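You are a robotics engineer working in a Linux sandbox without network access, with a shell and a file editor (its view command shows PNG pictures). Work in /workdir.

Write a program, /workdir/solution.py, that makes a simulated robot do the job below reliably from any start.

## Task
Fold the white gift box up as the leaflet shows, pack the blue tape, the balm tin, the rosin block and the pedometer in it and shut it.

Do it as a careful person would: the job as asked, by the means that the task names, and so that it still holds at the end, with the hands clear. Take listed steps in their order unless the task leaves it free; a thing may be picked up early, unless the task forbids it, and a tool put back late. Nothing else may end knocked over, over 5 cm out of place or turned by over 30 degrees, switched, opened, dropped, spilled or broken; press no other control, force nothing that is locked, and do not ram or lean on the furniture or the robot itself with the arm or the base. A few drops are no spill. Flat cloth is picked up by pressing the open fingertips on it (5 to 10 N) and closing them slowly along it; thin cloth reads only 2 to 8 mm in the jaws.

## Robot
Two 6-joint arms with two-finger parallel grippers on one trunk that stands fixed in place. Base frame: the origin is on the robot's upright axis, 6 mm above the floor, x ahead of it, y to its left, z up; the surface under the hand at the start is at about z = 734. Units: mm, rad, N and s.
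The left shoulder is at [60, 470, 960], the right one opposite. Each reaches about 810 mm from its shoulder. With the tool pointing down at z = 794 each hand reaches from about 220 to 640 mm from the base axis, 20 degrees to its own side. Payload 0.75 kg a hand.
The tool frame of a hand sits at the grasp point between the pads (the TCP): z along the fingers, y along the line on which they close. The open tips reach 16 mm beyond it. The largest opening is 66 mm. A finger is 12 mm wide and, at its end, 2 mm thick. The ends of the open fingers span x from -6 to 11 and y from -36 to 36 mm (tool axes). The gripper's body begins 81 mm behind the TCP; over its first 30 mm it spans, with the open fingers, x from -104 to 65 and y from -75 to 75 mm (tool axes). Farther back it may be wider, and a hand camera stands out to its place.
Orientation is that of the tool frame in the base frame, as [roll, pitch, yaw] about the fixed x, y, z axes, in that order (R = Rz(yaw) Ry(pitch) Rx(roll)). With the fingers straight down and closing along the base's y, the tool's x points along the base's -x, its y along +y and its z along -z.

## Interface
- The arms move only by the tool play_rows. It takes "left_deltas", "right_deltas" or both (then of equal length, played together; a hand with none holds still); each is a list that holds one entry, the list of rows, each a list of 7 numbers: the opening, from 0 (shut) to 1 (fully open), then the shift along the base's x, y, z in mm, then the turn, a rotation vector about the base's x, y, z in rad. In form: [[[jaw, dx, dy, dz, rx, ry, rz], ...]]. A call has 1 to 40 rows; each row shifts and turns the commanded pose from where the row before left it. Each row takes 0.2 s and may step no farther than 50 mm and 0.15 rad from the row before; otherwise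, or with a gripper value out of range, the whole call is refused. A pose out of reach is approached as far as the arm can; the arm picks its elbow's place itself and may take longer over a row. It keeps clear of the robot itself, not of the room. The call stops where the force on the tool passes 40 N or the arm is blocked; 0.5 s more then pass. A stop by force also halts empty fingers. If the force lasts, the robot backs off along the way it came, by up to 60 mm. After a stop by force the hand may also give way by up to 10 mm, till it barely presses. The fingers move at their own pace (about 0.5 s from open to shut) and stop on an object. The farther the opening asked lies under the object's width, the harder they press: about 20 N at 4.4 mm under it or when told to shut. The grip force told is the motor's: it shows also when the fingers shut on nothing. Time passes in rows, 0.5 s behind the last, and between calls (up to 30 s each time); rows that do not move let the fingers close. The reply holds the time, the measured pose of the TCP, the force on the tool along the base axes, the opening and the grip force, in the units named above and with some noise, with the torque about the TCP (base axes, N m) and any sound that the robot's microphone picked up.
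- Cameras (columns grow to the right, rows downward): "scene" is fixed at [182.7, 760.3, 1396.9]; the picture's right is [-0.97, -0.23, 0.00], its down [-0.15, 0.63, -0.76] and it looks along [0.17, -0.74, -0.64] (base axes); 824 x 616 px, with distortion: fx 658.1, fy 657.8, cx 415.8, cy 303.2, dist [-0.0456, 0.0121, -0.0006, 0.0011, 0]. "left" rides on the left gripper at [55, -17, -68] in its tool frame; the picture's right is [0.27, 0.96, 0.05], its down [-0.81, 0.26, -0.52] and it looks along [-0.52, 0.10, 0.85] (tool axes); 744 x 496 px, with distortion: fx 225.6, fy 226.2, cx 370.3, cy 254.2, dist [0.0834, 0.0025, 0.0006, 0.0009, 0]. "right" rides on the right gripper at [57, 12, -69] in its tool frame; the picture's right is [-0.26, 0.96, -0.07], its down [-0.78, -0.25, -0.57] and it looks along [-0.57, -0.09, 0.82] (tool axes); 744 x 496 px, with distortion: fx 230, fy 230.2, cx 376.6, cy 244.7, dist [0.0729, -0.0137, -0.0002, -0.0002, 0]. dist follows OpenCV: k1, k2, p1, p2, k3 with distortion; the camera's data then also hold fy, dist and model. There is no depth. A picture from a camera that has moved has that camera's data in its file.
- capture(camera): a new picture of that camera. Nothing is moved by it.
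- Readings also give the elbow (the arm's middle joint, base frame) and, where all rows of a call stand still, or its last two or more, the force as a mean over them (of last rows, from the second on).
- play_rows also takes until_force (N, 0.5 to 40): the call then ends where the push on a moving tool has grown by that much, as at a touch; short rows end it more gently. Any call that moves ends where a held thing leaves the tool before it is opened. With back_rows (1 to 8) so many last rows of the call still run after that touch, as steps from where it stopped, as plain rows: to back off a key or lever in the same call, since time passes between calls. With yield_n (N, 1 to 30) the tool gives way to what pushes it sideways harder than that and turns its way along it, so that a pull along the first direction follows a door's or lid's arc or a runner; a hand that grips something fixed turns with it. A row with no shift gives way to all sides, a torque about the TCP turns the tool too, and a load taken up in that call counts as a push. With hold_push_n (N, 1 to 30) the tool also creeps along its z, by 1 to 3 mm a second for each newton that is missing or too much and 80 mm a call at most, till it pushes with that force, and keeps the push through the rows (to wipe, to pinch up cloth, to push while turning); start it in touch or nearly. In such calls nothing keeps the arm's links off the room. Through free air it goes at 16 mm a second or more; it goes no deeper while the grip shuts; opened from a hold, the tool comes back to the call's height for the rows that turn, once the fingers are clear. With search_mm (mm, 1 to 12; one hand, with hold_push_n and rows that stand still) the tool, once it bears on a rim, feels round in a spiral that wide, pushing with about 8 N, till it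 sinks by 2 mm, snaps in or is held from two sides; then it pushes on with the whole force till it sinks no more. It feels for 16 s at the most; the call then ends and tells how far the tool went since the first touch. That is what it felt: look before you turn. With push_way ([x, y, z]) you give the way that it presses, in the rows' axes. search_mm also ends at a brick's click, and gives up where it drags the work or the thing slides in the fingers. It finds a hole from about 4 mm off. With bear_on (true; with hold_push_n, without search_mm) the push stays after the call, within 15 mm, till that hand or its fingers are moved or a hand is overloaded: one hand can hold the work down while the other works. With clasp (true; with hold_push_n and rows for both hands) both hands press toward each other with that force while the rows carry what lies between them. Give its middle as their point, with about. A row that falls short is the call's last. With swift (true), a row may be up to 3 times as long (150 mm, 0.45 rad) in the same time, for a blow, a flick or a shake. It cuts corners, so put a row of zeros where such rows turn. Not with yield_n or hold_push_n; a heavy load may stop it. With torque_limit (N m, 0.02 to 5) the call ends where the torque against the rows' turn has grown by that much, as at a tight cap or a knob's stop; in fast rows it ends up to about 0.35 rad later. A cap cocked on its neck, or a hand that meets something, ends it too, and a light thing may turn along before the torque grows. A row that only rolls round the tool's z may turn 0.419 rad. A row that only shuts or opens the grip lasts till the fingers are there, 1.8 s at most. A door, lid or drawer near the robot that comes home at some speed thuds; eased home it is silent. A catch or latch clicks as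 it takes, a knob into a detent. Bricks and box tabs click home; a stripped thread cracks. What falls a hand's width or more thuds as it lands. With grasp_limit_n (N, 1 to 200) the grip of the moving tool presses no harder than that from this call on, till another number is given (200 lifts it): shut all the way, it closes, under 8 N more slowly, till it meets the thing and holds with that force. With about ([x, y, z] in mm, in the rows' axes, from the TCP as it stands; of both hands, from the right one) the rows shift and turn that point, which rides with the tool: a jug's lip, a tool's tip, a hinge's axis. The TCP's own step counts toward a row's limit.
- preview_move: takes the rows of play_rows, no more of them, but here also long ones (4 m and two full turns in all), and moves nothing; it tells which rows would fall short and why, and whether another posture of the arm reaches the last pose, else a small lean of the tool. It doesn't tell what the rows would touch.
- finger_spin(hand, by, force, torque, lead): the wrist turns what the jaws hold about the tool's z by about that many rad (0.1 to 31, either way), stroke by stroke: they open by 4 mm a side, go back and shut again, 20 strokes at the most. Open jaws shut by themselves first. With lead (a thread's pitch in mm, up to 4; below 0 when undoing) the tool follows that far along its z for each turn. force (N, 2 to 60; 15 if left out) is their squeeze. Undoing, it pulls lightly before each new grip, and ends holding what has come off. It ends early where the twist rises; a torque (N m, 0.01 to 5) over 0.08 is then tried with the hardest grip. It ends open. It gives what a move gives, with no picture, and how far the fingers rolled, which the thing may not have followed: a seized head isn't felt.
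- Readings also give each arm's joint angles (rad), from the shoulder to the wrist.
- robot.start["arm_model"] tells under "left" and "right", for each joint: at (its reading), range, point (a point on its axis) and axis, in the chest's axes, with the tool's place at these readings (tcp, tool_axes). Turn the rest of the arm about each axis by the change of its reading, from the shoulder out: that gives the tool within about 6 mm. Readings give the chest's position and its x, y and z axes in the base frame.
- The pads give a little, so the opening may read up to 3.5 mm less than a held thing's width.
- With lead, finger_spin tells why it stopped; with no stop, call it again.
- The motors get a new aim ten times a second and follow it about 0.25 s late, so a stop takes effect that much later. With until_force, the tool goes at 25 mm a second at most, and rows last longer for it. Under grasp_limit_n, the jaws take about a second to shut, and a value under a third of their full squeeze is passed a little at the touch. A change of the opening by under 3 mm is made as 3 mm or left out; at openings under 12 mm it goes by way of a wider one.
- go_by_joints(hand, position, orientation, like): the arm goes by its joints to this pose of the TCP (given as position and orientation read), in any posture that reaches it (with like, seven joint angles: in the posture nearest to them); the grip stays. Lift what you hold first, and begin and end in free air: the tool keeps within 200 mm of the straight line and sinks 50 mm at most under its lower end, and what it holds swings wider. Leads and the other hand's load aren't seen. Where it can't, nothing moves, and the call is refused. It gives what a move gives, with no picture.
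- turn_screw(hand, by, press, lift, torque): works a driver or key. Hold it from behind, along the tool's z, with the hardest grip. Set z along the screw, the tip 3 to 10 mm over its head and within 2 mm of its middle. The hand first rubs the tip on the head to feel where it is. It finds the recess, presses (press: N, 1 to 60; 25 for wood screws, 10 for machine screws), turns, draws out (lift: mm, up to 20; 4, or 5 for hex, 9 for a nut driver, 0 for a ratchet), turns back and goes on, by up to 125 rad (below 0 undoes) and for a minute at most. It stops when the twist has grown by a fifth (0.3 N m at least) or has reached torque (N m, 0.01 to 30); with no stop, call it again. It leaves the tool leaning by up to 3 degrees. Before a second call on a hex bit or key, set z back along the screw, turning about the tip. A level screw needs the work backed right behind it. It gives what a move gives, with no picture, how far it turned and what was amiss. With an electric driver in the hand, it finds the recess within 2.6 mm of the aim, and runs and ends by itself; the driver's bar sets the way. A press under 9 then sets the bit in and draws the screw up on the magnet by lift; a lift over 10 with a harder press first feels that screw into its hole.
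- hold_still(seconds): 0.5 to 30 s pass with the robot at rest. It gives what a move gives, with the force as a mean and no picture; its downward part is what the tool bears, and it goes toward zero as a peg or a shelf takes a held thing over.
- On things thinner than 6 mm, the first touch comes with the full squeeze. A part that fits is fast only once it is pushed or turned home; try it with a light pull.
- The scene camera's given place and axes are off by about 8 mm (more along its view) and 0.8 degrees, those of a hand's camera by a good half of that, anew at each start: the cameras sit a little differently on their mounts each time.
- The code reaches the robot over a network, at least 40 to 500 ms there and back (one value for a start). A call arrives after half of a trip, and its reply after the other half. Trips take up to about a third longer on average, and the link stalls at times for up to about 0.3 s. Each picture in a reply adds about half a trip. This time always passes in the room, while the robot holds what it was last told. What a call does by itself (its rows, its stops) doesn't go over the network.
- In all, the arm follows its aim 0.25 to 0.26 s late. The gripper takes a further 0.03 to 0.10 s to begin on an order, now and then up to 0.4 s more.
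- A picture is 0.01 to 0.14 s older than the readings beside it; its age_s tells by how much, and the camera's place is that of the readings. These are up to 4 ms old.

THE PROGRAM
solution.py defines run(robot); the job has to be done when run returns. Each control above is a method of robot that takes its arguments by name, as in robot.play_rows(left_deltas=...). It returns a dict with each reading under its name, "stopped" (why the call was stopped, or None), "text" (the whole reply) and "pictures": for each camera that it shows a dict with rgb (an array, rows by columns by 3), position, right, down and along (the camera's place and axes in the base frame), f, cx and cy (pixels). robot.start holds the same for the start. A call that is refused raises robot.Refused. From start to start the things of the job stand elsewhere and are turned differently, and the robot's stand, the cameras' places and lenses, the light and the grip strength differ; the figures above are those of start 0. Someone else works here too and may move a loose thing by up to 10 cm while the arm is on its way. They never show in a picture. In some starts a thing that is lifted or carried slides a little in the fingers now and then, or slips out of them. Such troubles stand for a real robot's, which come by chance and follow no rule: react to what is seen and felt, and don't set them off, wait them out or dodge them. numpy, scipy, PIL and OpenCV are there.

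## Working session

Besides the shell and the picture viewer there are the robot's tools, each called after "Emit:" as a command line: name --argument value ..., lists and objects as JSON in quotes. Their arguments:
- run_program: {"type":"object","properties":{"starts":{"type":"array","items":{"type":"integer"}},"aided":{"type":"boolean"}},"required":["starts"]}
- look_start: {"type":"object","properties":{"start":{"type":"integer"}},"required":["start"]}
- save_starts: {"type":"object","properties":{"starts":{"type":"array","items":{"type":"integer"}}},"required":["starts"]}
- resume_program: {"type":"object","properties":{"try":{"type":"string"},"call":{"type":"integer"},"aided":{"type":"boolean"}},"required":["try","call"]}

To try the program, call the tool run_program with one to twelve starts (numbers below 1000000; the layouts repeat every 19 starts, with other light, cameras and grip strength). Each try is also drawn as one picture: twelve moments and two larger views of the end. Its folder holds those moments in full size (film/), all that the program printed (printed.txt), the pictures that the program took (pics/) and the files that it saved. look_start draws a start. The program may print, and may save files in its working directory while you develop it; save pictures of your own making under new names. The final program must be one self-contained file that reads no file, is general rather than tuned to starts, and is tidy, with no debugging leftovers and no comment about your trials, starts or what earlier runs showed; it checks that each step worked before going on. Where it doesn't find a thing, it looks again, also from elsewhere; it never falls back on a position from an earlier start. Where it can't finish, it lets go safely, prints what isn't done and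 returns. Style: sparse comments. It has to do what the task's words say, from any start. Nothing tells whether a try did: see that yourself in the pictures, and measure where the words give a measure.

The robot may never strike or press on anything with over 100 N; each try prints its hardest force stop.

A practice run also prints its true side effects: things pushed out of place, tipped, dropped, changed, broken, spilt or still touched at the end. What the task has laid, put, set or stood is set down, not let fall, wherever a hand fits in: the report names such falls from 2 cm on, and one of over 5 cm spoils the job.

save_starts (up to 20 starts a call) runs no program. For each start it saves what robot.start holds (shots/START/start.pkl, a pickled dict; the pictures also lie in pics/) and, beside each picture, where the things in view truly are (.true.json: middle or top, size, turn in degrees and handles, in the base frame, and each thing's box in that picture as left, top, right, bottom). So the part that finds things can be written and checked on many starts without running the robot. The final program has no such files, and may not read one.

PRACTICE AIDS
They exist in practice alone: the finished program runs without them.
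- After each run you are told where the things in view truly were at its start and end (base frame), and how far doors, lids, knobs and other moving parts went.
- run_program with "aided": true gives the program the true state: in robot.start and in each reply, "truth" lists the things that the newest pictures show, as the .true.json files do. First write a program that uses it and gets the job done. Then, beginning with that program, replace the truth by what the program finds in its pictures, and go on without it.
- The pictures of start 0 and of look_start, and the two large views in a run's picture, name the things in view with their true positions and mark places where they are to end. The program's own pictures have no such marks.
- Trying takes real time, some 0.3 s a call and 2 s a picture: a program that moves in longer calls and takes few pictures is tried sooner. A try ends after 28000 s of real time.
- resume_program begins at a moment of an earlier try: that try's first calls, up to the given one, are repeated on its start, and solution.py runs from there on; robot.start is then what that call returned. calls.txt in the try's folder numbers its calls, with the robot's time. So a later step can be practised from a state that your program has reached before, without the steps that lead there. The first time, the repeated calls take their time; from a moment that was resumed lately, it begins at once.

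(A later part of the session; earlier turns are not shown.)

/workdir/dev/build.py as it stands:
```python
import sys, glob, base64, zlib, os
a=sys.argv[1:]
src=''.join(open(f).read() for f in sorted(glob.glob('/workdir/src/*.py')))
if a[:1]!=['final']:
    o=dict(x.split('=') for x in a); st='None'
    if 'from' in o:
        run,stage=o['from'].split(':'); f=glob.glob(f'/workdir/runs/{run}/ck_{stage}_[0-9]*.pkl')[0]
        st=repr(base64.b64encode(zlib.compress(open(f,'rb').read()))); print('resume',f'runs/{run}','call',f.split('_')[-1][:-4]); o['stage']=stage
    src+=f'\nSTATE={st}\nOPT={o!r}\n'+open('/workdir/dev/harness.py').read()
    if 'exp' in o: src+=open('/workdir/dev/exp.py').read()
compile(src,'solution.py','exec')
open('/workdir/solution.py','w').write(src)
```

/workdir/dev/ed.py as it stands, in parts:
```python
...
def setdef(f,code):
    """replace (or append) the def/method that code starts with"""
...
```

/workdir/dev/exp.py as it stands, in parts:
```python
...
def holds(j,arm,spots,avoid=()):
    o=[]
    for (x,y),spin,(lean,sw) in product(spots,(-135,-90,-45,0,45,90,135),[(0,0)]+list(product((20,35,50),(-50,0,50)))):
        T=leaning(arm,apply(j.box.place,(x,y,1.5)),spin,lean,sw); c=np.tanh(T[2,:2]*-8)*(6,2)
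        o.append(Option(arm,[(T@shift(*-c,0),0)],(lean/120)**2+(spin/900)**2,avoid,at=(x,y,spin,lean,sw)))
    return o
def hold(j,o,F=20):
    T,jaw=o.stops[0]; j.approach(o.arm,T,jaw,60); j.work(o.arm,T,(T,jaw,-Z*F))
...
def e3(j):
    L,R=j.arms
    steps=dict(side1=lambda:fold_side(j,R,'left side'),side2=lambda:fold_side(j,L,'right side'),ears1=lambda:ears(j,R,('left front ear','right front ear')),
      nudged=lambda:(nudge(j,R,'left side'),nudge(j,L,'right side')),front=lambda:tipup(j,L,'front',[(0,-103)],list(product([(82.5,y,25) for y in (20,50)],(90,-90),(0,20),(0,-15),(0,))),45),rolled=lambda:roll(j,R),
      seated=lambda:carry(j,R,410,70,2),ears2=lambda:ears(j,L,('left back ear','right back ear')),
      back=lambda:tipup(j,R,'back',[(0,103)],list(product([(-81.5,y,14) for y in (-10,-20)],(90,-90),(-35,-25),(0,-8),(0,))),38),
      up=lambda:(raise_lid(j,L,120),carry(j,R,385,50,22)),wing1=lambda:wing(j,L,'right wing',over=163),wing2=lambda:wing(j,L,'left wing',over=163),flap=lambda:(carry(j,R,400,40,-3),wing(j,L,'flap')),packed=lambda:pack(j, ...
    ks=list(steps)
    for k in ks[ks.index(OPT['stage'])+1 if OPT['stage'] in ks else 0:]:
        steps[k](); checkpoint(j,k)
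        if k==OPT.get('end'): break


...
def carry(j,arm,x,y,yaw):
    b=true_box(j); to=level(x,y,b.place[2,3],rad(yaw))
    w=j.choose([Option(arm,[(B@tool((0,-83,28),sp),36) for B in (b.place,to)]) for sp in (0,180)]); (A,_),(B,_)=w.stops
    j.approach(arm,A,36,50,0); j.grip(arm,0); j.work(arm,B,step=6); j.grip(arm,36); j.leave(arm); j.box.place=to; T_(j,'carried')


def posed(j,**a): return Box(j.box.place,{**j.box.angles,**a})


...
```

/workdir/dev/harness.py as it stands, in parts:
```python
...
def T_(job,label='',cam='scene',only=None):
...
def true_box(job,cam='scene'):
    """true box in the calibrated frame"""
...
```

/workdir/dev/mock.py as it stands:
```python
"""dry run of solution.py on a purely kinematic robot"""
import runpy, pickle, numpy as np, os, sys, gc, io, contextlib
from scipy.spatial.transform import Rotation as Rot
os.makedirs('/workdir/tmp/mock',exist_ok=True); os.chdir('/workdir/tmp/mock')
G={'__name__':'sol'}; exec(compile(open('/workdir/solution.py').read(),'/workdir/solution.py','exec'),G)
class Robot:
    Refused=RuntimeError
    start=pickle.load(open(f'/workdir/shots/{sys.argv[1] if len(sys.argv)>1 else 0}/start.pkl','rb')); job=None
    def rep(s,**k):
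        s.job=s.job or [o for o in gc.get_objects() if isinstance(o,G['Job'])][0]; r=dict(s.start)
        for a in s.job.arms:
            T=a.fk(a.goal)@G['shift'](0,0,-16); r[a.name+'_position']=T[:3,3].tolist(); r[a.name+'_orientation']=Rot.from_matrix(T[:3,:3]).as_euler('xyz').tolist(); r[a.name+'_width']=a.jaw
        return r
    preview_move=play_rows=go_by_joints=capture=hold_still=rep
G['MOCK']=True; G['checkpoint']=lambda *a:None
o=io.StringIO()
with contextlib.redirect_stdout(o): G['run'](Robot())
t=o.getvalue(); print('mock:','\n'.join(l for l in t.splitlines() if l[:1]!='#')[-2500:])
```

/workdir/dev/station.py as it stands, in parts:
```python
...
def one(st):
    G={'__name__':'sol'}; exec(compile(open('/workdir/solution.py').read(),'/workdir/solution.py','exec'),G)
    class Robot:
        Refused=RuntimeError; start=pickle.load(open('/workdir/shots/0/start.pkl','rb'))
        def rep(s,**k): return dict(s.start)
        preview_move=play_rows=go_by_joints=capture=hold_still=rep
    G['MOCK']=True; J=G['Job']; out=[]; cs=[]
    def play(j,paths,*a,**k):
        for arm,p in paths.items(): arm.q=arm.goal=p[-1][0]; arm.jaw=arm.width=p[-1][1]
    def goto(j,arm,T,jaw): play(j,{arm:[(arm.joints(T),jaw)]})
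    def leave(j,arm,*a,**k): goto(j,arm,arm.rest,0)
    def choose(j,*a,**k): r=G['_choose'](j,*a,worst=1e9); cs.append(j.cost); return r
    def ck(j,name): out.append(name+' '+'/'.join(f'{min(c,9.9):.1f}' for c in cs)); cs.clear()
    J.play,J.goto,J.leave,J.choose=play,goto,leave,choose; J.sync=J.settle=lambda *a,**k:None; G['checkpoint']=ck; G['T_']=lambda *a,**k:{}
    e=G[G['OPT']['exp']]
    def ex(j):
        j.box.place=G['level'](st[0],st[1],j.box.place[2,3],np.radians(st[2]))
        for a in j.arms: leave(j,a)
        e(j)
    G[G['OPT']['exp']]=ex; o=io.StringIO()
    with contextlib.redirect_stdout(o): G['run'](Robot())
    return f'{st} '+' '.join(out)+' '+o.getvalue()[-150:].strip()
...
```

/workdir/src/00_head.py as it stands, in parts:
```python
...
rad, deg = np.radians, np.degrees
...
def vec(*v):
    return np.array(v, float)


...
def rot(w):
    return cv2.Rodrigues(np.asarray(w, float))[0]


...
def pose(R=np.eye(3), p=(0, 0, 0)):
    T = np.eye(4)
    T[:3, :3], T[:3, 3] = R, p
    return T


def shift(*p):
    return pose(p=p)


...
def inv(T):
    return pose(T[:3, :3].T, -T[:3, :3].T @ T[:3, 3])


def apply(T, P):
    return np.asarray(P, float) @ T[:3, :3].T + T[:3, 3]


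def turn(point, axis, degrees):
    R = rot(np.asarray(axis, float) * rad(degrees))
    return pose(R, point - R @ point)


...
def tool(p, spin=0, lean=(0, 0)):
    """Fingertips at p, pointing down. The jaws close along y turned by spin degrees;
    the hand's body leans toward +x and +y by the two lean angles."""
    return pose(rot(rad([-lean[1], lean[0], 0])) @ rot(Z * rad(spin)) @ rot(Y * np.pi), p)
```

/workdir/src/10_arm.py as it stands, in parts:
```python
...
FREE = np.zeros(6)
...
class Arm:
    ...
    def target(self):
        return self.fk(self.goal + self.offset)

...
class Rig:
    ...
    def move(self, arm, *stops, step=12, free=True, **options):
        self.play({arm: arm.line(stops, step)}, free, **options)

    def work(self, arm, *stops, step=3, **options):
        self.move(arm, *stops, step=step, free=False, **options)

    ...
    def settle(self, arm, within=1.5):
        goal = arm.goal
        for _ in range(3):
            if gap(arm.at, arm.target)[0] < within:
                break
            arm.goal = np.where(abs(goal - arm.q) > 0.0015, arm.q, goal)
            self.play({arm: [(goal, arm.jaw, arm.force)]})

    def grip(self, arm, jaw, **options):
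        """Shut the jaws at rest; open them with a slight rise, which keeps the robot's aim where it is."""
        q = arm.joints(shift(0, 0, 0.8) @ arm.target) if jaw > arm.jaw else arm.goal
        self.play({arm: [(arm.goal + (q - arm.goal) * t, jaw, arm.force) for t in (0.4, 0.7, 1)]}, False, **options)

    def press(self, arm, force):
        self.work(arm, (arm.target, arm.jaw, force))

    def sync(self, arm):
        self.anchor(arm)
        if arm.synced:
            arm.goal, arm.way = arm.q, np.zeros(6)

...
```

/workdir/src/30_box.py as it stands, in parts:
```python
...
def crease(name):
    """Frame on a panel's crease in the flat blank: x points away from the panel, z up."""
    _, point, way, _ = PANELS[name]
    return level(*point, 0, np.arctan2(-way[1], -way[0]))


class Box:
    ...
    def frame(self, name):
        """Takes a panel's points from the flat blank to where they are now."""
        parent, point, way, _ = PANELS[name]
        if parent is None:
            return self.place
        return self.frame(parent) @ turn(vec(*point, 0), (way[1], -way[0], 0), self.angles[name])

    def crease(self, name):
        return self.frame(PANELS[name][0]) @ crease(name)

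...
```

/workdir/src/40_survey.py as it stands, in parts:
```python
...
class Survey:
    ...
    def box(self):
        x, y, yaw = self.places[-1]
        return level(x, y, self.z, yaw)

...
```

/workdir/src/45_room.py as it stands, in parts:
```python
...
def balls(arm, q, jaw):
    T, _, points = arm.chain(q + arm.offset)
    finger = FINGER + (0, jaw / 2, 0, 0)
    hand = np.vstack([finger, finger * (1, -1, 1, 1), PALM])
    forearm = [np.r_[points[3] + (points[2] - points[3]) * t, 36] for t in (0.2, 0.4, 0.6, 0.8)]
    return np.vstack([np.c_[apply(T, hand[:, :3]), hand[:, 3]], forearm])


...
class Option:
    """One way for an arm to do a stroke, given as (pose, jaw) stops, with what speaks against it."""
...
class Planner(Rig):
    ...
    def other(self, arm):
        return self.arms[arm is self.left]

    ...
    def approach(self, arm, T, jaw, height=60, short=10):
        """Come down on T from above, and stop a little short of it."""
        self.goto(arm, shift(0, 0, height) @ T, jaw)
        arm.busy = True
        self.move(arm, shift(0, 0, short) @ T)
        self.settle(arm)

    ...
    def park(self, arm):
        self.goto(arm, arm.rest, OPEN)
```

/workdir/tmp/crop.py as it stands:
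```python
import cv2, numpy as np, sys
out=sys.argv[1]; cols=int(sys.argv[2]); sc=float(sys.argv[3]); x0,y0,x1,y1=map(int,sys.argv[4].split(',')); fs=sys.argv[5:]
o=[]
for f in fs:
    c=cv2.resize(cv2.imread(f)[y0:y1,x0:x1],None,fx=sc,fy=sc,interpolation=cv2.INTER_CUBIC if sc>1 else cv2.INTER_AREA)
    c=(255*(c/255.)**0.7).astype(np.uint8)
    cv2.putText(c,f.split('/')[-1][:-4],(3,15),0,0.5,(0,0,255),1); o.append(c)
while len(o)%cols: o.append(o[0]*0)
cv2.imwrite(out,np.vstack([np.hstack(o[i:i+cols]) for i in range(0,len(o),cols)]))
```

Emit:
resume_program --try "runs/050_start0" --call 439 --aided true

```text
start 0: the program ran to its end; ended at 1563 s after 243 calls; force stops 0; side effects: none; picture: runs/055_start0/film.png
truly, at the start (base frame, mm): white gift box middle [390.0, 57.0, 735.0], turned -14.0 degrees; blue tape middle [272.0, -260.0, 748.0], turned 16.0 degrees; white gift box inside top [391.0, 58.0, 737.0], turned -14.0 degrees; balm tin middle [288.0, -204.0, 748.0], turned -5.0 degrees; rosin block middle [359.0, -218.0, 748.0], turned 115.0 degrees; pedometer middle [374.0, -292.0, 747.0], turned 23.0 degrees; white gift box left front ear middle [261.0, -28.0, 735.0], turned to -0.0 degrees (shut 90.0, open 0.0); white gift box front wall middle [364.0, -51.0, 735.0], turned to -0.0 degrees (shut 90.0, open 0.0); white gift box left side middle [288.0, 81.0, 735.0], turned to 0.0 degrees (shut 90.0, open 0.0); white gift box wall top middle [358.0, -78.0, 735.0], turned to -0.0 degrees (shut 90.0, open 0.0); white gift box inner wall middle [352.0, -104.0, 735.0], turned to 0.0 degrees (shut 90.0, open 0.0); gift goods tray middle [313.0, -247.0, 739.0], turned -92.0 degrees; white gift box right front ear middle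 [467.0, -77.0, 735.0], turned to -0.0 degrees (shut 90.0, open 0.0); white gift box left back ear middle [314.0, 188.0, 735.0], turned to 0.0 degrees (shut 90.0, open 0.0); white gift box right side middle [493.0, 32.0, 735.0], turned to 0.0 degrees (shut 90.0, open 0.0); white gift box back wall middle [416.0, 164.0, 735.0], turned to -0.0 degrees (shut 90.0, open 0.0)
truly, at the end (base frame, mm): white gift box middle [408.0, -9.0, 735.0], turned 0.0 degrees; blue tape middle [441.0, -44.0, 747.0], turned -135.0 degrees; white gift box inside top [408.0, -7.0, 737.0], turned 0.0 degrees; balm tin middle [374.0, 27.0, 747.0], turned -175.0 degrees; rosin block middle [440.0, 25.0, 747.0], turned -1.0 degrees; pedometer middle [373.0, -40.0, 746.0], turned -90.0 degrees; white gift box wall top middle [408.0, -92.0, 783.0], turned to 85.7 degrees (shut 90.0, open 0.0); white gift box inner wall middle [408.0, -88.0, 760.0], turned to 93.4 degrees (shut 90.0, open 0.0); white gift box front wall middle [408.0, -96.0, 759.0], turned to 89.4 degrees (shut 90.0, open 0.0); white gift box left front ear middle [355.0, -92.0, 760.0], turned to 89.6 degrees (shut 90.0, open 0.0); white gift box left side middle [326.0, -9.0, 759.0], turned to 89.0 degrees (shut 90.0, open 0.0); white gift box right side middle [490.0, -8.0, 759.0], turned to 89.0 degrees (shut 90.0, open 0.0); white gift box left back ear middle [352.0, 76.0, 760.0], turned to 86.8 degrees (shut 90.0, open 0.0); white gift box right back ear middle [462.0, 76.0, 760.0], turned to 88.2 degrees (shut 90.0, open 0.0); white gift box back wall middle [407.0, 95.0, 752.0], turned to 44.4 degrees (shut 90.0, open 0.0); white gift box lid flap middle [407.0, 168.0, 929.0], turned to 72.8 degrees (shut 90.0, open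 0.0)
truly, parts that move: white gift box left front ear turns from 90 (shut) to 0 (open) degrees: -0 at the start, -0 to 90.8 on the way, 89.6 at the end; white gift box front wall turns from 90 (shut) to 0 (open) degrees: -0 at the start, -0 to 90.5 on the way, 89.4 at the end; white gift box left side turns from 90 (shut) to 0 (open) degrees: 0 at the start, 0 to 89.2 on the way, 89 at the end; white gift box wall top turns from 90 (shut) to 0 (open) degrees: -0 at the start, -0 to 86.6 on the way, 85.7 at the end; white gift box inner wall turns from 90 (shut) to 0 (open) degrees: 0 at the start, 0 to 94 on the way, 93.4 at the end; white gift box right front ear turns from 90 (shut) to 0 (open) degrees: -0 at the start, -0 to 89.6 on the way, 89.6 at the end; white gift box left back ear turns from 90 (shut) to 0 (open) degrees: 0 at the start, 0 to 108.1 on the way, 86.8 at the end; white gift box right side turns from 90 (shut) to 0 (open) degrees: 0 at the start, 0 to 89.2 on the way, 89 at the end
180, 26)
#516 astride:  B(386,43,735,25,0) l(-68,182,141.9)e(0,-1,4)w61g0F(1,-7,-10)7
#518 120:  B(386,43,735,25,0) l(-60,185,134.5)e(-2,1,-3)w28g0F(1,5,7)3
#520 163:  B(386,43,735,25,0) l(-52,190,131.6)e(1,-0,-2)w11g0F(0,9,8)5
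#528 rest:  B(383,39,735,25,0) l(-65,214,189.3)e(0,-0,-0)w49g0F(0,0,0)12 r(7,-32,63.3)e(0,0,0)w0g16F(0,0,0)9
#541 carried: B=34 B(406,43,735,-1,0) l(-178,158,189.5)e(0,-0,0)w49g0F(-0,1,0)10 r(0,-82,90.3)e(0,0,0)w36g0F(0,0,0)8
#560 rest: B=18 flap=73 B(402,38,735,-1,0)
#568 rest:  B(400,34,735,-1,0) r(6,8,61.7)e(0,0,0)w0g16F(0,0,0)9
#645 (17.5, 10.6):  B(402,32,735,1,0) l(0,278,60.0)e(0,0,-0)w0g15F(-1,1,0)16 r(1,-91,37.7)e(1,-0,-0)w0g16F(-0,1,0)14
#647 (27.5, 10.6): lid=12 B=27 B(402,32,735,1,0) l(0,249,111.7)e(0,1,-1)w0g16F(0,-1,-1)15 r(1,-91,37.7)e(1,-0,-0)w0g16F(-0,1,0)15
#649 (60, 15): lid=18 B=58 B(402,32,735,1,0) l(1,148,164.8)e(1,1,-1)w0g15F(0,-1,-0)8 r(1,-91,37.6)e(1,-0,-0)w0g15F(-0,1,0)14
#651 (75, 20): lid=20 B=74 B(402,32,735,1,0) l(2,95,135.0)e(2,1,-1)w0g16F(-0,-0,0)14 r(1,-91,37.6)e(1,-0,-0)w0g16F(-0,1,0)14
#653 (85, 25): B=85 Lb=89 B(402,28,735,1,0) l(2,77,94.9)e(2,1,-1)w0g15F(-0,-1,-0)15 r(1,-91,37.6)e(1,-0,-0)w0g16F(-0,2,-0)15
#655 (90, 35): lid=28 B=90 Rb=90 B(402,28,735,1,0) l(2,65,86.2)e(2,2,-0)w0g16F(-0,-2,-1)18 r(1,-91,37.5)e(1,-0,-1)w0g16F(-0,2,0)14
#657 (90, 50): lid=42 B(403,28,735,1,0) l(3,56,80.8)e(3,2,2)w0g16F(-1,-3,-3)22 r(1,-91,37.5)e(1,-0,-1)w0g16F(-0,2,0)14
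#659 (90, 62): Lf=91 Rb=93 Lb=93 B(405,26,735,0,0) l(6,53,80.4)e(6,5,9)w0g16F(-2,-6,-9)29 r(3,-93,37.5)e(3,-2,-1)w0g15F(0,5,-1)16
#661 (90, 70): Rb=103 Lb=103 B(407,24,735,0,0) l(9,51,80.2)e(9,5,14)w0g15F(-2,-9,-13)34 r(4,-95,37.0)e(4,-4,-1)w0g16F(0,7,-2)16
#663 clear: Lf=90 Rb=108 Lb=108 B(408,20,735,0,0) l(10,47,80.2)e(10,1,14)w0g15F(-2,-6,-12)25 r(2,-102,56.3)e(2,0,1)w0g16F(-1,-2,-0)18
#665 tuck:  B(408,20,735,0,0) l(10,46,80.2)e(10,1,14)w0g16F(-2,-6,-12)23 r(1,-79,55.4)e(1,-1,0)w0g16F(1,3,-2)15
#667 76:  B(408,19,735,0,0) l(10,46,80.1)e(10,2,18)w0g16F(-3,-7,-21)31 r(1,-79,55.4)e(1,-1,0)w0g16F(1,3,-1)16
#669 82: Rb=107 Lb=106 B(408,12,735,-1,0) l(9,44,73.9)e(9,1,17)w0g16F(-3,-6,-20)31 r(1,-79,55.4)e(1,-1,0)w0g16F(1,3,-1)16
#672 90: Rb=104 Lb=104 B(408,6,735,0,0) l(10,42,70.4)e(10,0,20)w0g16F(-3,-6,-23)31 r(0,-101,58.5)e(0,1,1)w0g16F(1,-3,0)17
#674 press:  B(408,6,735,0,0) l(10,43,67.9)e(10,2,17)w0g15F(-3,-7,-22)32 r(-9,-73,29.3)e(-9,-11,-21)w0g16F(0,0,-3)8
#682 rest: Lb=87 Rb=88 B=44 flap=73 B(408,-9,735,0,0) r(-1,-62,110.6)e(0,0,0)w0g16F(0,0,0)8
```

```bash
cd /workdir && head -12 runs/055_start0/printed.txt; grep -n "capture" runs/055_start0/calls.txt | sed -n '1,3p' ; ls runs/055_start0/pics/*.png | tr '\n' ' ' | sed 's/runs.055_start0.pics.//g; s/.png//g'
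```

```text
#460 rest: I=92 F=89 T=87 Lf=90 Ls=89 Rs=89 Rw=73 flap=1 Lb=87 Rb=88 B=42 B(391,51,735,23,0) l(91,161,194.1)e(0,0,0)w20g0F(0,0,0)19
#466 astride: Rw=76 Rf=90 lid=12 B(391,51,735,23,0) l(69,186,136.0)e(1,0,-0)w61g0F(-0,-1,-0)11
#468 120: Rw=125 B(390,51,735,23,0) l(61,186,135.4)e(3,0,-0)w29g4F(-1,-0,-1)6
   [ 469 stopped in row 4 (left hand): the held thing left the tool; the commanded pose is now the measured one ]
   [ 471 stopped in row 11 (left hand): the held thing left the tool; the commanded pose is now the measured one ]
   [ 473 stopped in row 3 (left hand): the held thing left the tool; the commanded pose is now the measured one ]
   [ 474 stopped (left hand): the held thing left the tool; the commanded pose is now the measured one ]
#476 163: Rw=151 lid=10 B(389,47,735,25,0) l(53,190,137.4)e(1,-3,6)w8g4F(-2,-2,-5)9
#484 rest: Rw=94 B(388,45,735,25,0) l(79,225,182.4)e(-0,0,-0)w50g0F(0,0,0)5 r(10,-27,73.2)e(0,0,0)w0g16F(0,0,0)17
#507 rest: Lw=72 B=43 B(386,43,735,25,0) l(-94,158,197.3)e(0,0,0)w20g0F(0,0,0)8
cost 1.02 | l j4 0.03 q3 0.9 room 45 (180, 180, 26)
#516 astride:  B(386,43,735,25,0) l(-68,182,141.9)e(0,-1,4)w61g0F(1,-7,-10)7
3:3 5.5 s capture
5:5 14.1 s capture
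7:7 19.4 s capture
510_scene 511_scene 512_right 513_left 518_scene 519_right 520_left 531_left 532_scene 533_right 534_left 537_left 539_left 547_left 555_scene 556_scene 557_right 558_left 564_scene 565_right 566_left 578_left 579_scene 580_right 581_left 587_left 589_left 591_left 599_scene 600_scene 601_right 602_left 612_scene 613_scene 614_right 615_left 619_scene 620_right 631_left 632_scene 633_right 634_left 639_scene 640_scene 641_right 642_left 643_right 644_scene 655_scene 656_right 657_left 658_right 659_scene 672_scene 673_right 674_left 675_right 676_scene 690_scene 691_right 692_left 693_right 694_scene 707_scene 708_right 709_left 716_scene 718_scene 720_scene 722_scene 724_scene 726_scene 728_scene 730_scene 732_scene 734_scene 736_scene 738_scene 740_scene 743_scene 745_scene 753_scene 
```

```bash
cd /workdir && P=runs/055_start0/pics; python3 tmp/crop.py tmp/a.png 3 0.7 0,0,744,496 $P/537_left.png $P/539_left.png $P/547_left.png $P/587_left.png $P/589_left.png $P/591_left.png $P/600_scene.png $P/640_scene.png $P/641_right.png
```

```text
(no output)
```

View /workdir/tmp/a.png

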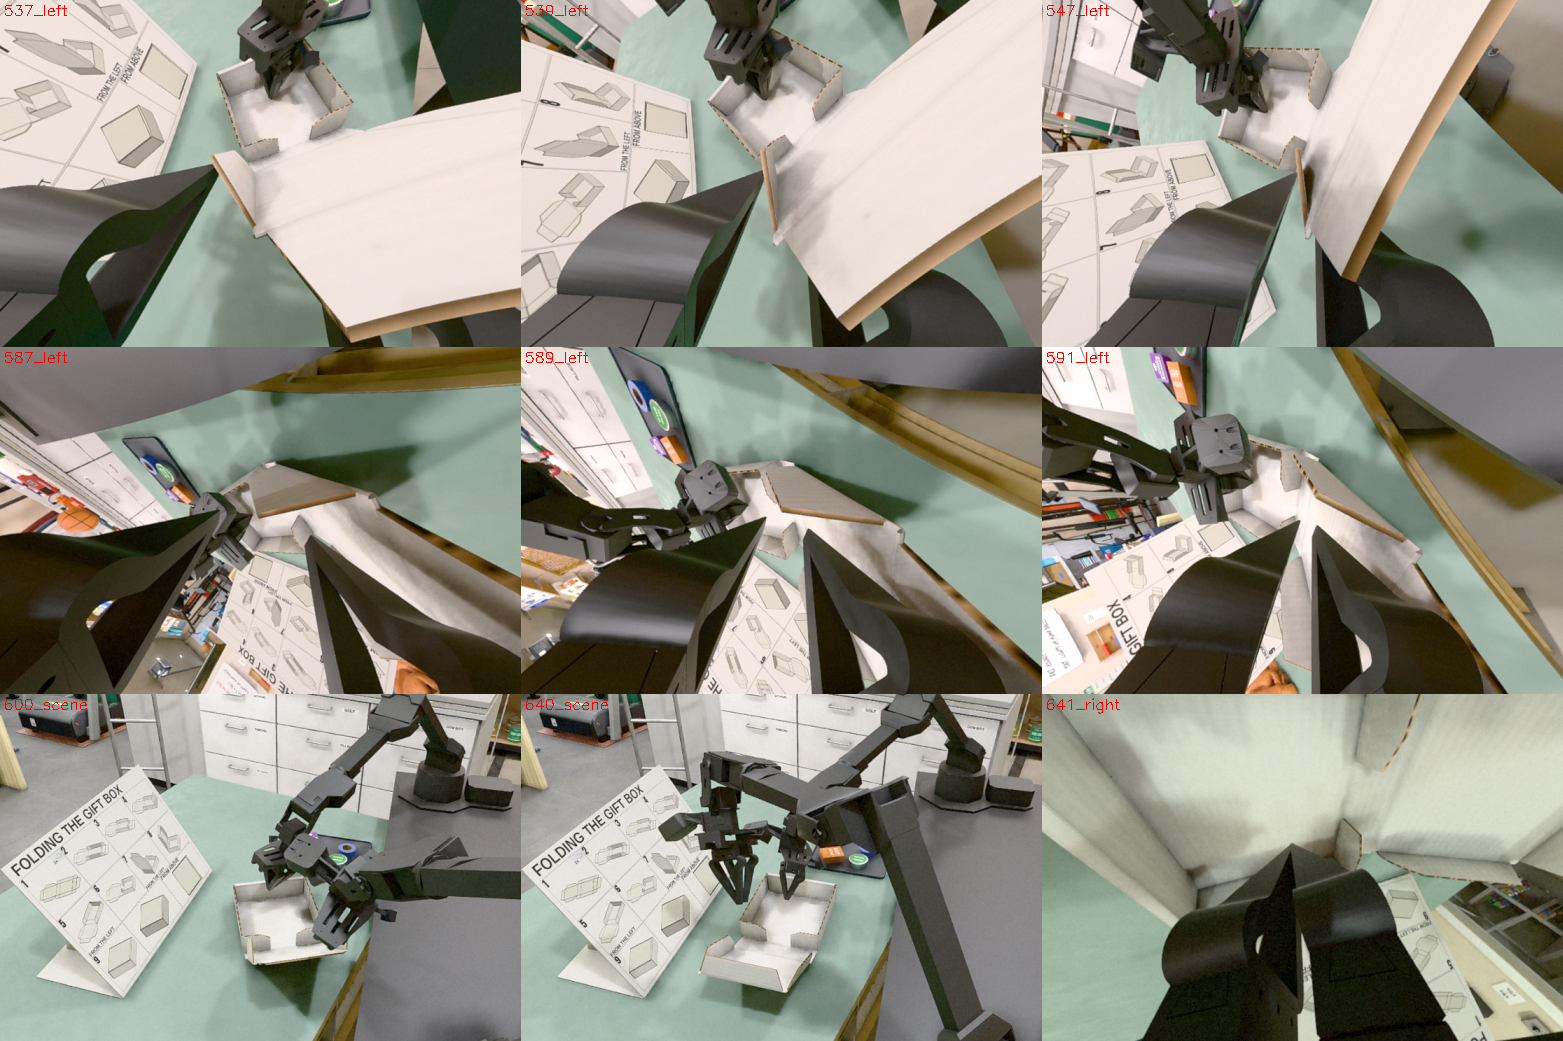

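```bash
cd /workdir && dev/p <<'EOF'
setdef('dev/exp.py','''
def astride(C,t,r,k,w=0):
    T=pose(np.c_[-X,Z,Y],(-r,k[2],0))@pose(rot(Y*rad(-k[1]))@rot(Z*rad(k[0])))
    return C@turn(vec(0,0,0),Y,t)@T,w

def wing(j,arm,name,to=125):
    true_box(j); flap=name=='flap'; s=1 if name[0]=='r' else -1
    P=lambda t,k: astride(posed(j,back=j.box.angles['back']-flap*np.interp(t,(to*0.6,to),(0,j.box.angles['back']-16))).crease(name),t,25,k)
    cones=[(c,0) for c in (60,75,90,105,120)] if flap else [(90-s*(90-c),-22*s) for c in (20,30,40,50,60)]
    ks=[(sp,*c) for sp in (0,180) for c in cones]; lid=j.box.balls([n for n in ('lid','flap','left wing','right wing') if n!=name])
    w,h=j.choose([Option(arm,[(P(0,k)[0]@shift(0,0,-55),36)]+[P(t,k) for t in (0,30,60,90,to)],0,() if flap else lid,k=k) for k in ks],holds(j,j.other(arm),[(0,0),(0,-30)],j.box.balls())); hold(j,h); true_box(j)
    T=P(0,w.k)[0]; j.goto(arm,T@shift(0,0,-55),36); arm.busy=True; j.move(arm,T); j.settle(arm); j.grip(arm,0)
    j.work(arm,*[P(t,w.k) for t in np.linspace(0,to,9)])
    j.robot.hold_still(seconds=8); j.work(arm,*[P(t,w.k) for t in (to-15,to-30,to*0.62)],step=5); j.grip(arm,20); j.work(arm,arm.target@shift(0,0,-55),step=12); j.sync(arm)
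    j.box.angles[name]=to*0.59; j.leave(arm,5); j.leave(h.arm); T_(j,'rest',arm.name)

def squeeze(j,arm,name,to=163):
    th=true_box(j).angles[name]; s=1 if name[0]=='r' else -1
    def Q(t,k,r=26,more=0): return astride(j.box.crease(name),t/2-90,-r*np.sin(rad(t/2)),k,2*r*np.cos(rad(t/2))+3+more)
    w,h=j.choose([Option(arm,[(Q(th,k)[0]@shift(0,0,-55),60)]+[Q(t,k) for t in (th,100,130,to)],((abs(k[1]-90)-45)/60)**2,k=k) for k in product((0,180),[90-s*(90-c) for c in (28,38,50,65,80)],(-10*s,))],holds(j,j.other(arm),[(0,0),(0,-30)],j.box.balls())); hold(j,h); true_box(j)
    T,jaw=Q(th,w.k,more=16); j.goto(arm,T@shift(0,0,-55),jaw); arm.busy=True; j.move(arm,T); j.settle(arm); T_(j,'astride',arm.name)
    for ts in ((th,100,120),(140,155,to)): j.work(arm,*[Q(t,w.k) for t in ts],step=2); T_(j,ts[-1],arm.name)
    j.robot.hold_still(seconds=8); j.work(arm,Q(130,w.k),Q(90,w.k,more=10)); j.work(arm,arm.target@shift(0,0,-55),step=12); j.box.angles[name]=to*0.59
    j.leave(arm,5); j.leave(h.arm); T_(j,'rest',arm.name)
''')
sub('dev/exp.py',"wing(j,L,'right wing',over=163)","wing(j,L,'right wing')","wing(j,L,'left wing',over=163),flap=lambda:(carry(j,R,400,40,-3),wing(j,L,'flap'))","wing(j,L,'left wing'),turned=lambda:carry(j,R,415,40,-6),sq1=lambda:squeeze(j,L,'right wing'),sq2=lambda:squeeze(j,L,'left wing'),flap=lambda:wing(j,L,'flap')")
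sub('dev/station.py',"G['checkpoint']=ck;","G['checkpoint']=ck; G['carry']=lambda *a:0;")
EOF
python3 dev/build.py exp=e3 from=045_start0:seated && python3 dev/station.py 385/415/445,20/60,-15/-5/5/15
```

```text
resume runs/045_start0 call 345
(385, 20, -15) ears2 0.0/0.0 back 0.2 up 0.4 wing1 7.0 wing2 2.1 turned  sq1 0.2 sq2 0.4 flap 0.0 packed 0.2/0.1/0.1/0.0 shut 0.2 
(385, 20, -5) ears2 0.0/0.0 back 0.1 up 0.3 wing1 1.2 wing2 1.3 turned  sq1 0.0 sq2 1.9 flap 0.0 packed 0.2/0.1/0.1/0.0 shut 0.0 
(385, 20, 5) ears2 0.0/0.1 back 0.1 up 0.3 wing1 0.9 wing2 0.4 turned  sq1 0.0 sq2 9.9 flap 0.0 packed 0.4/0.1/0.1/0.0 shut 0.1 
(385, 20, 15) ears2 0.6/0.2 back 0.0 up 0.1 wing1 0.1 wing2 0.1 turned  sq1 0.1 sq2 4.6 flap 0.0 packed 0.4/0.1/0.1/0.0 shut 0.3 
(385, 60, -15) ears2 0.0/0.0 back 0.3 up 0.5 wing1 7.0 wing2 2.0 turned  sq1 0.1 sq2 0.3 flap 0.0 packed 0.4/0.2/0.1/0.1 shut 0.3 
(385, 60, -5) ears2 0.0/0.1 back 0.2 up 0.4 wing1 1.3 wing2 1.8 turned  sq1 0.1 sq2 1.0 flap 0.0 packed 0.7/0.2/0.1/0.1 shut 0.0 
(385, 60, 5) ears2 0.0/0.1 back 0.1 up 0.4 wing1 0.6 wing2 0.5 turned  sq1 0.0 sq2 9.9 flap 0.0 packed 1.3/0.2/0.2/0.1 shut 0.1 
(385, 60, 15) ears2 0.6/0.2 back 0.0 up 0.2 wing1 0.1 wing2 0.1 turned  sq1 0.0 sq2 8.9 flap 0.0 packed 2.3/0.2/0.2/0.1 shut 0.2 
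(415, 20, -15) ears2 0.0/0.2 back 0.2 up 0.4 wing1 8.0 wing2 1.9 turned  sq1 5.8 sq2 0.3 flap 0.0 packed 0.4/0.2/0.1/0.0 shut 0.0 
(415, 20, -5) ears2 0.0/0.0 back 0.1 up 0.3 wing1 6.7 wing2 1.8 turned  sq1 0.1 sq2 1.4 flap 0.0 packed 0.4/0.2/0.1/0.0 shut 0.0 
(415, 20, 5) ears2 0.0/0.1 back 0.1 up 0.3 wing1 0.9 wing2 0.5 turned  sq1 0.1 sq2 9.9 flap 0.1 packed 0.8/0.1/0.1/0.0 shut 0.1 
(415, 20, 15) ears2 0.1/0.1 back 0.0 up 0.1 wing1 0.1 wing2 0.2 turned  sq1 0.1 sq2 7.1 flap 0.0 packed 0.7/0.1/0.2/0.0 shut 0.2 
(415, 60, -15) ears2 0.0/0.0 back 1.1 up 0.8 wing1 7.6 wing2 2.0 turned  sq1 3.4 sq2 0.4 flap 0.2 packed 0.9/0.4/0.2/0.1 shut 0.0 
(415, 60, -5) ears2 0.0/0.0 back 0.2 up 0.4 wing1 3.7 wing2 2.5 turned  sq1 0.3 sq2 0.9 flap 0.2 packed 1.6/0.4/0.2/0.1 shut 0.0 
(415, 60, 5) ears2 0.0/0.2 back 0.1 up 0.5 wing1 1.1 wing2 0.8 turned  sq1 0.2 sq2 3.8 flap 0.2 packed 3.7/0.4/0.4/0.1 shut 0.0 
(415, 60, 15) ears2 0.2/0.1 back 0.1 up 0.1 wing1 0.2 wing2 0.3 turned  sq1 0.1 sq2 9.9 flap 0.1 packed 4.8/0.5/0.4/0.1 shut 0.1 
(445, 20, -15) ears2 0.0/2.2 back 0.2 up 0.4 wing1 8.6 wing2 1.8 turned  sq1 5.8 sq2 0.2 flap 0.0 packed 0.6/0.2/0.1/0.1 shut 0.0 
(445, 20, -5) ears2 0.0/0.0 back 0.1 up 0.4 wing1 7.0 wing2 2.2 turned  sq1 0.4 sq2 0.9 flap 0.1 packed 1.1/0.2/0.2/0.1 shut 0.0 
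(445, 20, 5) ears2 0.0/0.0 back 0.0 up 0.3 wing1 1.3 wing2 0.7 turned  sq1 0.1 sq2 9.9 flap 0.1 packed 2.4/0.2/0.3/0.1 shut 0.1 
(445, 20, 15) ears2 0.0/0.1 back 0.0 up 0.1 wing1 0.3 wing2 0.2 turned  sq1 0.1 sq2 6.7 flap 0.1 packed 1.4/0.2/0.2/0.1 shut 0.2 
(445, 60, -15) ears2 0.0/0.6 back 5.8 up 0.9 wing1 9.5 wing2 2.5 turned  sq1 6.6 sq2 1.0 flap 0.8 packed 2.3/0.6/0.2/0.1 shut 0.0 
(445, 60, -5) ears2 0.0/0.0 back 2.0 up 0.6 wing1 7.5 wing2 2.8 turned  sq1 0.6 sq2 1.0 flap 0.5 packed 5.4/0.6/0.4/0.1 shut 0.0 
(445, 60, 5) ears2 0.0/0.1 back 0.3 up 0.5 wing1 1.7 wing2 1.3 turned  sq1 0.5 sq2 3.5 flap 0.5 packed 5.7/0.8/1.1/0.1 shut 0.0 
(445, 60, 15) ears2 0.1/0.2 back 0.1 up 0.3 wing1 0.4 wing2 0.5 turned  sq1 0.3 sq2 9.9 flap 0.3 packed 5.7/0.8/0.8/0.1 shut 0.1 
```

```bash
cd /workdir && dev/p <<'EOF'
sub('dev/exp.py',"wing2=lambda:wing(j,L,'left wing'),turned=lambda:carry(j,R,415,40,-6),sq1=lambda:squeeze(j,L,'right wing'),","sq1=lambda:squeeze(j,L,'right wing'),wing2=lambda:wing(j,L,'left wing'),turned=lambda:(j.park(L),carry(j,R,400,40,-15)),")
EOF
python3 dev/build.py exp=e3 from=050_start0:up && python3 dev/mock.py
```

```text
resume runs/050_start0 call 439
mock: cost 0.04 | l j4 0.34 q3 0.8 room 91 (180, 50, -22) | r j1 0.16 q3 0.4 room 70 (0, -30, -90, 20, -50) | apart 35
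cost 0.21 | l j1 0.68 q3 1.5 room 78 (180, 38, -10) | r j1 0.16 q3 0.4 room 70 (0, -30, -90, 20, -50) | apart 135
cost 0.05 | l j2 0.63 q3 1.3 room 15 (0, 130, 22) | r j1 0.19 q3 0.0 room 75 (0, 0, -135, 20, 0) | apart 35
cost 0.00 | r j1 0.16 q3 0.0 room 115 
cost 0.44 | l j4 0.40 q3 1.6 room 71 (0, 152, 10) | r j1 0.19 q3 0.0 room 71 (0, 0, -45, 20, 0) | apart 124
cost 0.03 | l j1 0.28 q3 0.9 room 86 (180, 90, 0) | r j1 0.19 q3 0.0 room 71 (0, 0, -45, 20, 0) | apart 32
cost 0.38 | r j1 0.15 q3 0.5 room 46 
cost 0.19 | r j1 0.17 q3 0.2 room 66 
cost 0.07 | r j1 0.21 q3 0.1 room 75 
cost 0.07 | r j4 0.20 q3 0.6 room 60 
cost 0.11 | l j1 0.48 q3 1.1 room 120 (0, 0) | r j4 0.11 q3 1.0 room 80 (0, 0, 35) | apart 62
```

Emit:
resume_program --try "runs/050_start0" --call 439 --aided true

```text
start 0: the program ran to its end; ended at 1603 s after 257 calls; force stops 0; side effects: lifter box lid is still touched; picture: runs/056_start0/film.png
truly, at the start (base frame, mm): white gift box middle [390.0, 57.0, 735.0], turned -14.0 degrees; blue tape middle [272.0, -260.0, 748.0], turned 16.0 degrees; white gift box inside top [391.0, 58.0, 737.0], turned -14.0 degrees; balm tin middle [288.0, -204.0, 748.0], turned -5.0 degrees; rosin block middle [359.0, -218.0, 748.0], turned 115.0 degrees; pedometer middle [374.0, -292.0, 747.0], turned 23.0 degrees; white gift box left front ear middle [261.0, -28.0, 735.0], turned to -0.0 degrees (shut 90.0, open 0.0); white gift box front wall middle [364.0, -51.0, 735.0], turned to -0.0 degrees (shut 90.0, open 0.0); white gift box left side middle [288.0, 81.0, 735.0], turned to 0.0 degrees (shut 90.0, open 0.0); white gift box wall top middle [358.0, -78.0, 735.0], turned to -0.0 degrees (shut 90.0, open 0.0);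 white gift box inner wall middle [352.0, -104.0, 735.0], turned to 0.0 degrees (shut 90.0, open 0.0); gift goods tray middle [313.0, -247.0, 739.0], turned -92.0 degrees; white gift box right front ear middle [467.0, -77.0, 735.0], turned to -0.0 degrees (shut 90.0, open 0.0); white gift box left back ear middle [314.0, 188.0, 735.0], turned to 0.0 degrees (shut 90.0, open 0.0); white gift box right side middle [493.0, 32.0, 735.0], turned to 0.0 degrees (shut 90.0, open 0.0); white gift box back wall middle [416.0, 164.0, 735.0], turned to -0.0 degrees (shut 90.0, open 0.0)
truly, at the end (base frame, mm): white gift box middle [391.0, 17.0, 735.0], turned -14.0 degrees; balm tin middle [367.0, 61.0, 747.0], turned 172.0 degrees; rosin block middle [431.0, 43.0, 747.0], turned -13.0 degrees; pedometer middle [348.0, -9.0, 746.0], turned -104.0 degrees; white gift box lid flap middle [373.0, -58.0, 854.0], turned to -6.8 degrees (shut 90.0, open 0.0); white gift box wall top middle [371.0, -64.0, 783.0], turned to 91.8 degrees (shut 90.0, open 0.0); white gift box lid middle [394.0, 32.0, 814.0], turned to 72.8 degrees (shut 90.0, open 0.0); white gift box inner wall middle [372.0, -60.0, 759.0], turned to 87.3 degrees (shut 90.0, open 0.0); white gift box front wall middle [370.0, -67.0, 759.0], turned to 89.4 degrees (shut 90.0, open 0.0); white gift box left front ear middle [320.0, -51.0, 759.0], turned to 89.6 degrees (shut 90.0, open 0.0); white gift box left lid wing middle [320.0, 40.0, 798.0], turned to 99.9 degrees (shut 90.0, open 0.0); white gift box right lid wing middle [468.0, 4.0, 798.0], turned to 87.3 degrees (shut 90.0, open 0.0); white gift box right side middle [470.0, -2.0, 759.0], turned to 89.3 degrees (shut 90.0, open 0.0); white gift box left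 side middle [311.0, 37.0, 759.0], turned to 89.3 degrees (shut 90.0, open 0.0); white gift box back wall middle [412.0, 104.0, 759.0], turned to 84.9 degrees (shut 90.0, open 0.0); white gift box right back ear middle [464.0, 86.0, 759.0], turned to 89.2 degrees (shut 90.0, open 0.0)
truly, parts that move: white gift box left front ear turns from 90 (shut) to 0 (open) degrees: -0 at the start, -0 to 89.6 on the way, 89.6 at the end; white gift box front wall turns from 90 (shut) to 0 (open) degrees: -0 at the start, -0 to 89.5 on the way, 89.4 at the end; white gift box left side turns from 90 (shut) to 0 (open) degrees: 0 at the start, 0 to 89.3 on the way, 89.3 at the end; white gift box wall top turns from 90 (shut) to 0 (open) degrees: -0 at the start, -0 to 91.8 on the way, 91.8 at the end; white gift box inner wall turns from 90 (shut) to 0 (open) degrees: 0 at the start, 0 to 94.1 on the way, 87.3 at the end; white gift box right front ear turns from 90 (shut) to 0 (open) degrees: -0 at the start, -0 to 89.6 on the way, 89.6 at the end; white gift box left back ear turns from 90 (shut) to 0 (open) degrees: 0 at the start, 0 to 90.1 on the way, 89.2 at the end; white gift box right side turns from 90 (shut) to 0 (open) degrees: 0 at the start, 0 to 89.3 on the way, 89.3 at the end
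B(407,44,735,-14,0) r(-1,-83,88.5)e(0,0,0)w36g0F(0,0,0)8
#544 astride:  B(404,40,735,-14,0) l(-69,181,118.6)e(-1,-0,-1)w61g0F(1,0,1)11
#546 120: Lw=125 B(404,40,735,-14,0) l(-61,180,118.7)e(-3,-2,-0)w28g2F(5,-2,-0)11
   [ 547 stopped in row 12 (left hand): the held thing left the tool; the commanded pose is now the measured one ]
#550 163: Lw=166 B(404,39,735,-14,0) l(-55,187,113.3)e(-3,-1,-1)w9g3F(4,-3,-1)11
#558 rest: Lw=100 B(402,37,735,-14,0) l(-83,225,151.9)e(-0,0,0)w50g0F(0,-0,-0)10
#582 rest: flap=73 B=28 B(395,27,735,-14,0)
#659 (27.5, 11.0):  B(395,24,735,-13,0) l(1,264,92.9)e(1,0,-1)w0g15F(-0,0,0)18 r(0,-91,37.6)e(0,0,-0)w0g15F(-0,-1,1)12
#661 (37.5, 11.0):  B(395,24,735,-13,0) l(1,227,138.6)e(1,1,-1)w0g15F(-1,0,-0)13 r(0,-91,37.6)e(0,0,-0)w0g16F(-0,-1,1)13
#663 (60, 15): lid=16 B=59 B(395,24,735,-13,0) l(2,148,165.6)e(2,1,-1)w0g16F(1,-1,-1)7 r(0,-91,37.6)e(0,0,-0)w0g15F(-0,-1,1)12
#665 (75, 20): lid=19 B=75 B(395,24,735,-13,0) l(2,96,135.6)e(2,2,-0)w0g16F(-0,-1,-0)15 r(-0,-91,37.5)e(-0,0,-0)w0g15F(-0,-1,1)13
#667 (85, 25): B=85 Lb=89 B(394,20,735,-13,0) l(2,78,94.8)e(2,2,-1)w0g16F(-1,1,0)16 r(-0,-91,37.5)e(-0,0,-0)w0g16F(-0,-1,1)13
#669 (90, 35): lid=26 B=90 Rb=90 B(394,20,735,-14,0) l(3,65,87.5)e(3,2,1)w0g16F(-1,-1,-1)18 r(0,-91,37.6)e(0,0,-0)w0g15F(-0,-1,1)13
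#671 (90, 50): lid=40 B(394,20,735,-14,0) l(3,56,81.7)e(3,2,3)w0g16F(0,-3,-3)18 r(0,-91,37.5)e(0,0,-1)w0g16F(-0,-1,1)12
#673 (90, 62): lid=53 B(394,20,735,-14,0) l(3,50,75.0)e(3,1,3)w0g15F(-1,-1,-3)18 r(0,-91,37.5)e(0,0,-1)w0g16F(-0,-1,1)12
#675 (90, 70): lid=61 B(394,20,735,-14,0) l(3,46,69.8)e(3,1,4)w0g15F(0,-0,-3)17 r(0,-91,37.5)e(0,0,-1)w0g16F(-0,-1,1)12
#677 clear:  B(394,20,735,-14,0) l(3,46,69.7)e(3,0,4)w0g15F(0,0,-3)16 r(-1,-103,54.5)e(-1,-1,-1)w0g16F(1,5,-1)10
#679 tuck: flap=78 B(394,20,735,-14,0) l(3,46,69.6)e(3,0,4)w0g15F(0,0,-3)17 r(0,-79,52.8)e(0,-1,-2)w0g16F(0,-3,3)15
#681 76: lid=63 flap=80 B(394,20,735,-14,0) l(3,46,68.6)e(3,2,7)w0g15F(0,-2,-12)18 r(0,-79,51.0)e(0,-1,-4)w0g15F(-0,-4,5)10
#683 82: flap=90 lid=68 B(394,20,735,-14,0) l(3,44,65.3)e(3,1,8)w0g15F(0,-3,-13)21 r(-0,-79,50.6)e(-0,-1,-4)w0g15F(-0,-5,6)11
#686 90: flap=46 lid=85 B(394,21,735,-13,0) l(0,42,52.9)e(0,1,2)w0g15F(-0,-0,-10)15 r(-1,-100,58.4)e(-1,2,0)w0g16F(-0,-6,3)16
#688 press: flap=-24 lid=89 B(393,21,735,-13,0) l(0,42,50.3)e(0,0,-0)w0g15F(-1,1,-7)14 r(-2,-61,52.0)e(-2,1,2)w0g15F(2,-3,-16)16
#696 rest: flap=-7 T=92 lid=73 I=87 Lw=100 Rw=87 B(391,17,735,-14,0) r(-1,-61,110.6)e(-0,-0,-0)w0g16F(-0,-0,0)9
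```

```bash
cd /workdir && head -9 runs/056_start0/printed.txt; dev/p <<'EOF'
setdef('dev/exp.py','''
def shut(j):
    L,R=j.arms; b=true_box(j); b0,l0=b.angles['back'],b.angles['lid']
    def P(back,lid,r,k,off=0):
        lean=np.interp(back+lid,(40,90,150,180),(70,50,25,10)); off+=6*abs(np.sin(rad(180-back-lid-lean)))
        p=apply(inv(j.box.place)@posed(j,back=back,lid=lid).frame('lid'),(0,134.4+r,-1.5-off))
        return j.box.place@tool(p,k[0],(k[1],lean)),0
    path=[(b0,l0,150,25),(b0+10,l0,150,0),(60,15,130,0),(75,20,90,0),(85,25,50,0),(90,35,45,0),(90,50,45,0),(90,60,55,0),(90,70,75,0),(90,76,90,0),(90,82,90,0)]
    S=lambda y,z,k:(j.box.place@tool((0,y+6*np.cos(rad(k[2])),z+6*np.sin(rad(k[2]))),k[0],(k[1],-k[2])),0)
    w,h=j.choose([Option(L,[P(*s[:3],k,s[3]) for s in path],(k[1]/60)**2,k=k) for k in product((0,180),(0,-15,15,-30))],
      [Option(R,[S(-84,49.5,k)],(k[1]/60)**2,k=k) for k in product((0,180),(0,-15,-30),(38,45))])
    j.approach(R,*S(-84,49.5,h.k),40); j.work(R,S(-84,49.5,h.k)); j.press(R,-Z*10)
    j.goto(L,*P(*path[0][:3],w.k,50)); L.busy=True
    j.work(L,*[P(*s[:3],w.k,s[3]) for s in path[:6]],step=5)
    for s in path[6:]: j.work(L,P(*s[:3],w.k,s[3])+(-Z*3,),step=3); T_(j,s[:2],'scene')
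    j.press(R,FREE); j.work(R,S(-84,54,h.k),S(-100,60,h.k)); T_(j,'clear'); j.work(L,P(90,90,90,w.k)+(-Z*8,)); T_(j,90)
    j.work(R,S(-100,75,h.k),S(-66,75,h.k),S(-66,49.5,h.k),S(-66,49.5,h.k)+(-Z*15,),step=5); T_(j,'press'); j.robot.hold_still(seconds=15)
    j.leave(L); T_(j,'one'); j.leave(R); j.box.angles.update(back=90,lid=90); j.park(L); j.robot.hold_still(seconds=25); T_(j,'rest',only='B lid flap Lw Rw')
''')
EOF
python3 dev/build.py exp=e3 from=056_start0:packed && python3 dev/mock.py
```

```text
#464 rest: T=87 I=92 F=89 Lf=90 Rs=89 Ls=89 Rw=73 flap=1 Rb=88 Lb=87 B(388,46,735,22,0) l(92,161,198.5)e(0,-0,0)w20g0F(0,-0,-0)7
#478 astride: Rf=90 lid=12 B(387,45,735,22,0) l(69,176,122.6)e(0,0,-1)w61g0F(-1,-0,0)6
#480 120: Rw=115 B(385,44,735,23,0) l(64,177,125.2)e(6,0,2)w28g1F(-6,-5,-3)7
   [ 481 stopped in row 5 (left hand): the held thing left the tool; the commanded pose is now the measured one ]
   [ 483 stopped in row 10 (left hand): the held thing left the tool; the commanded pose is now the measured one ]
   [ 484 stopped (left hand): the held thing left the tool; the commanded pose is now the measured one ]
#486 163: Rw=85 B(377,35,735,28,0) l(54,181,123.9)e(2,-1,6)w11g0F(-4,-3,-4)8
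#494 rest:  B(375,34,735,28,0) l(96,220,146.3)e(0,0,0)w49g0F(-0,-0,-0)6
#519 rest: Lw=73 B=40 B(371,27,735,28,0)
resume runs/056_start0 call 650
mock: cost 0.09 | l j1 0.37 q3 1.2 room 60 (0, 0) | r j4 0.11 q3 1.3 room 89 (0, 0, 38) | apart 23
```

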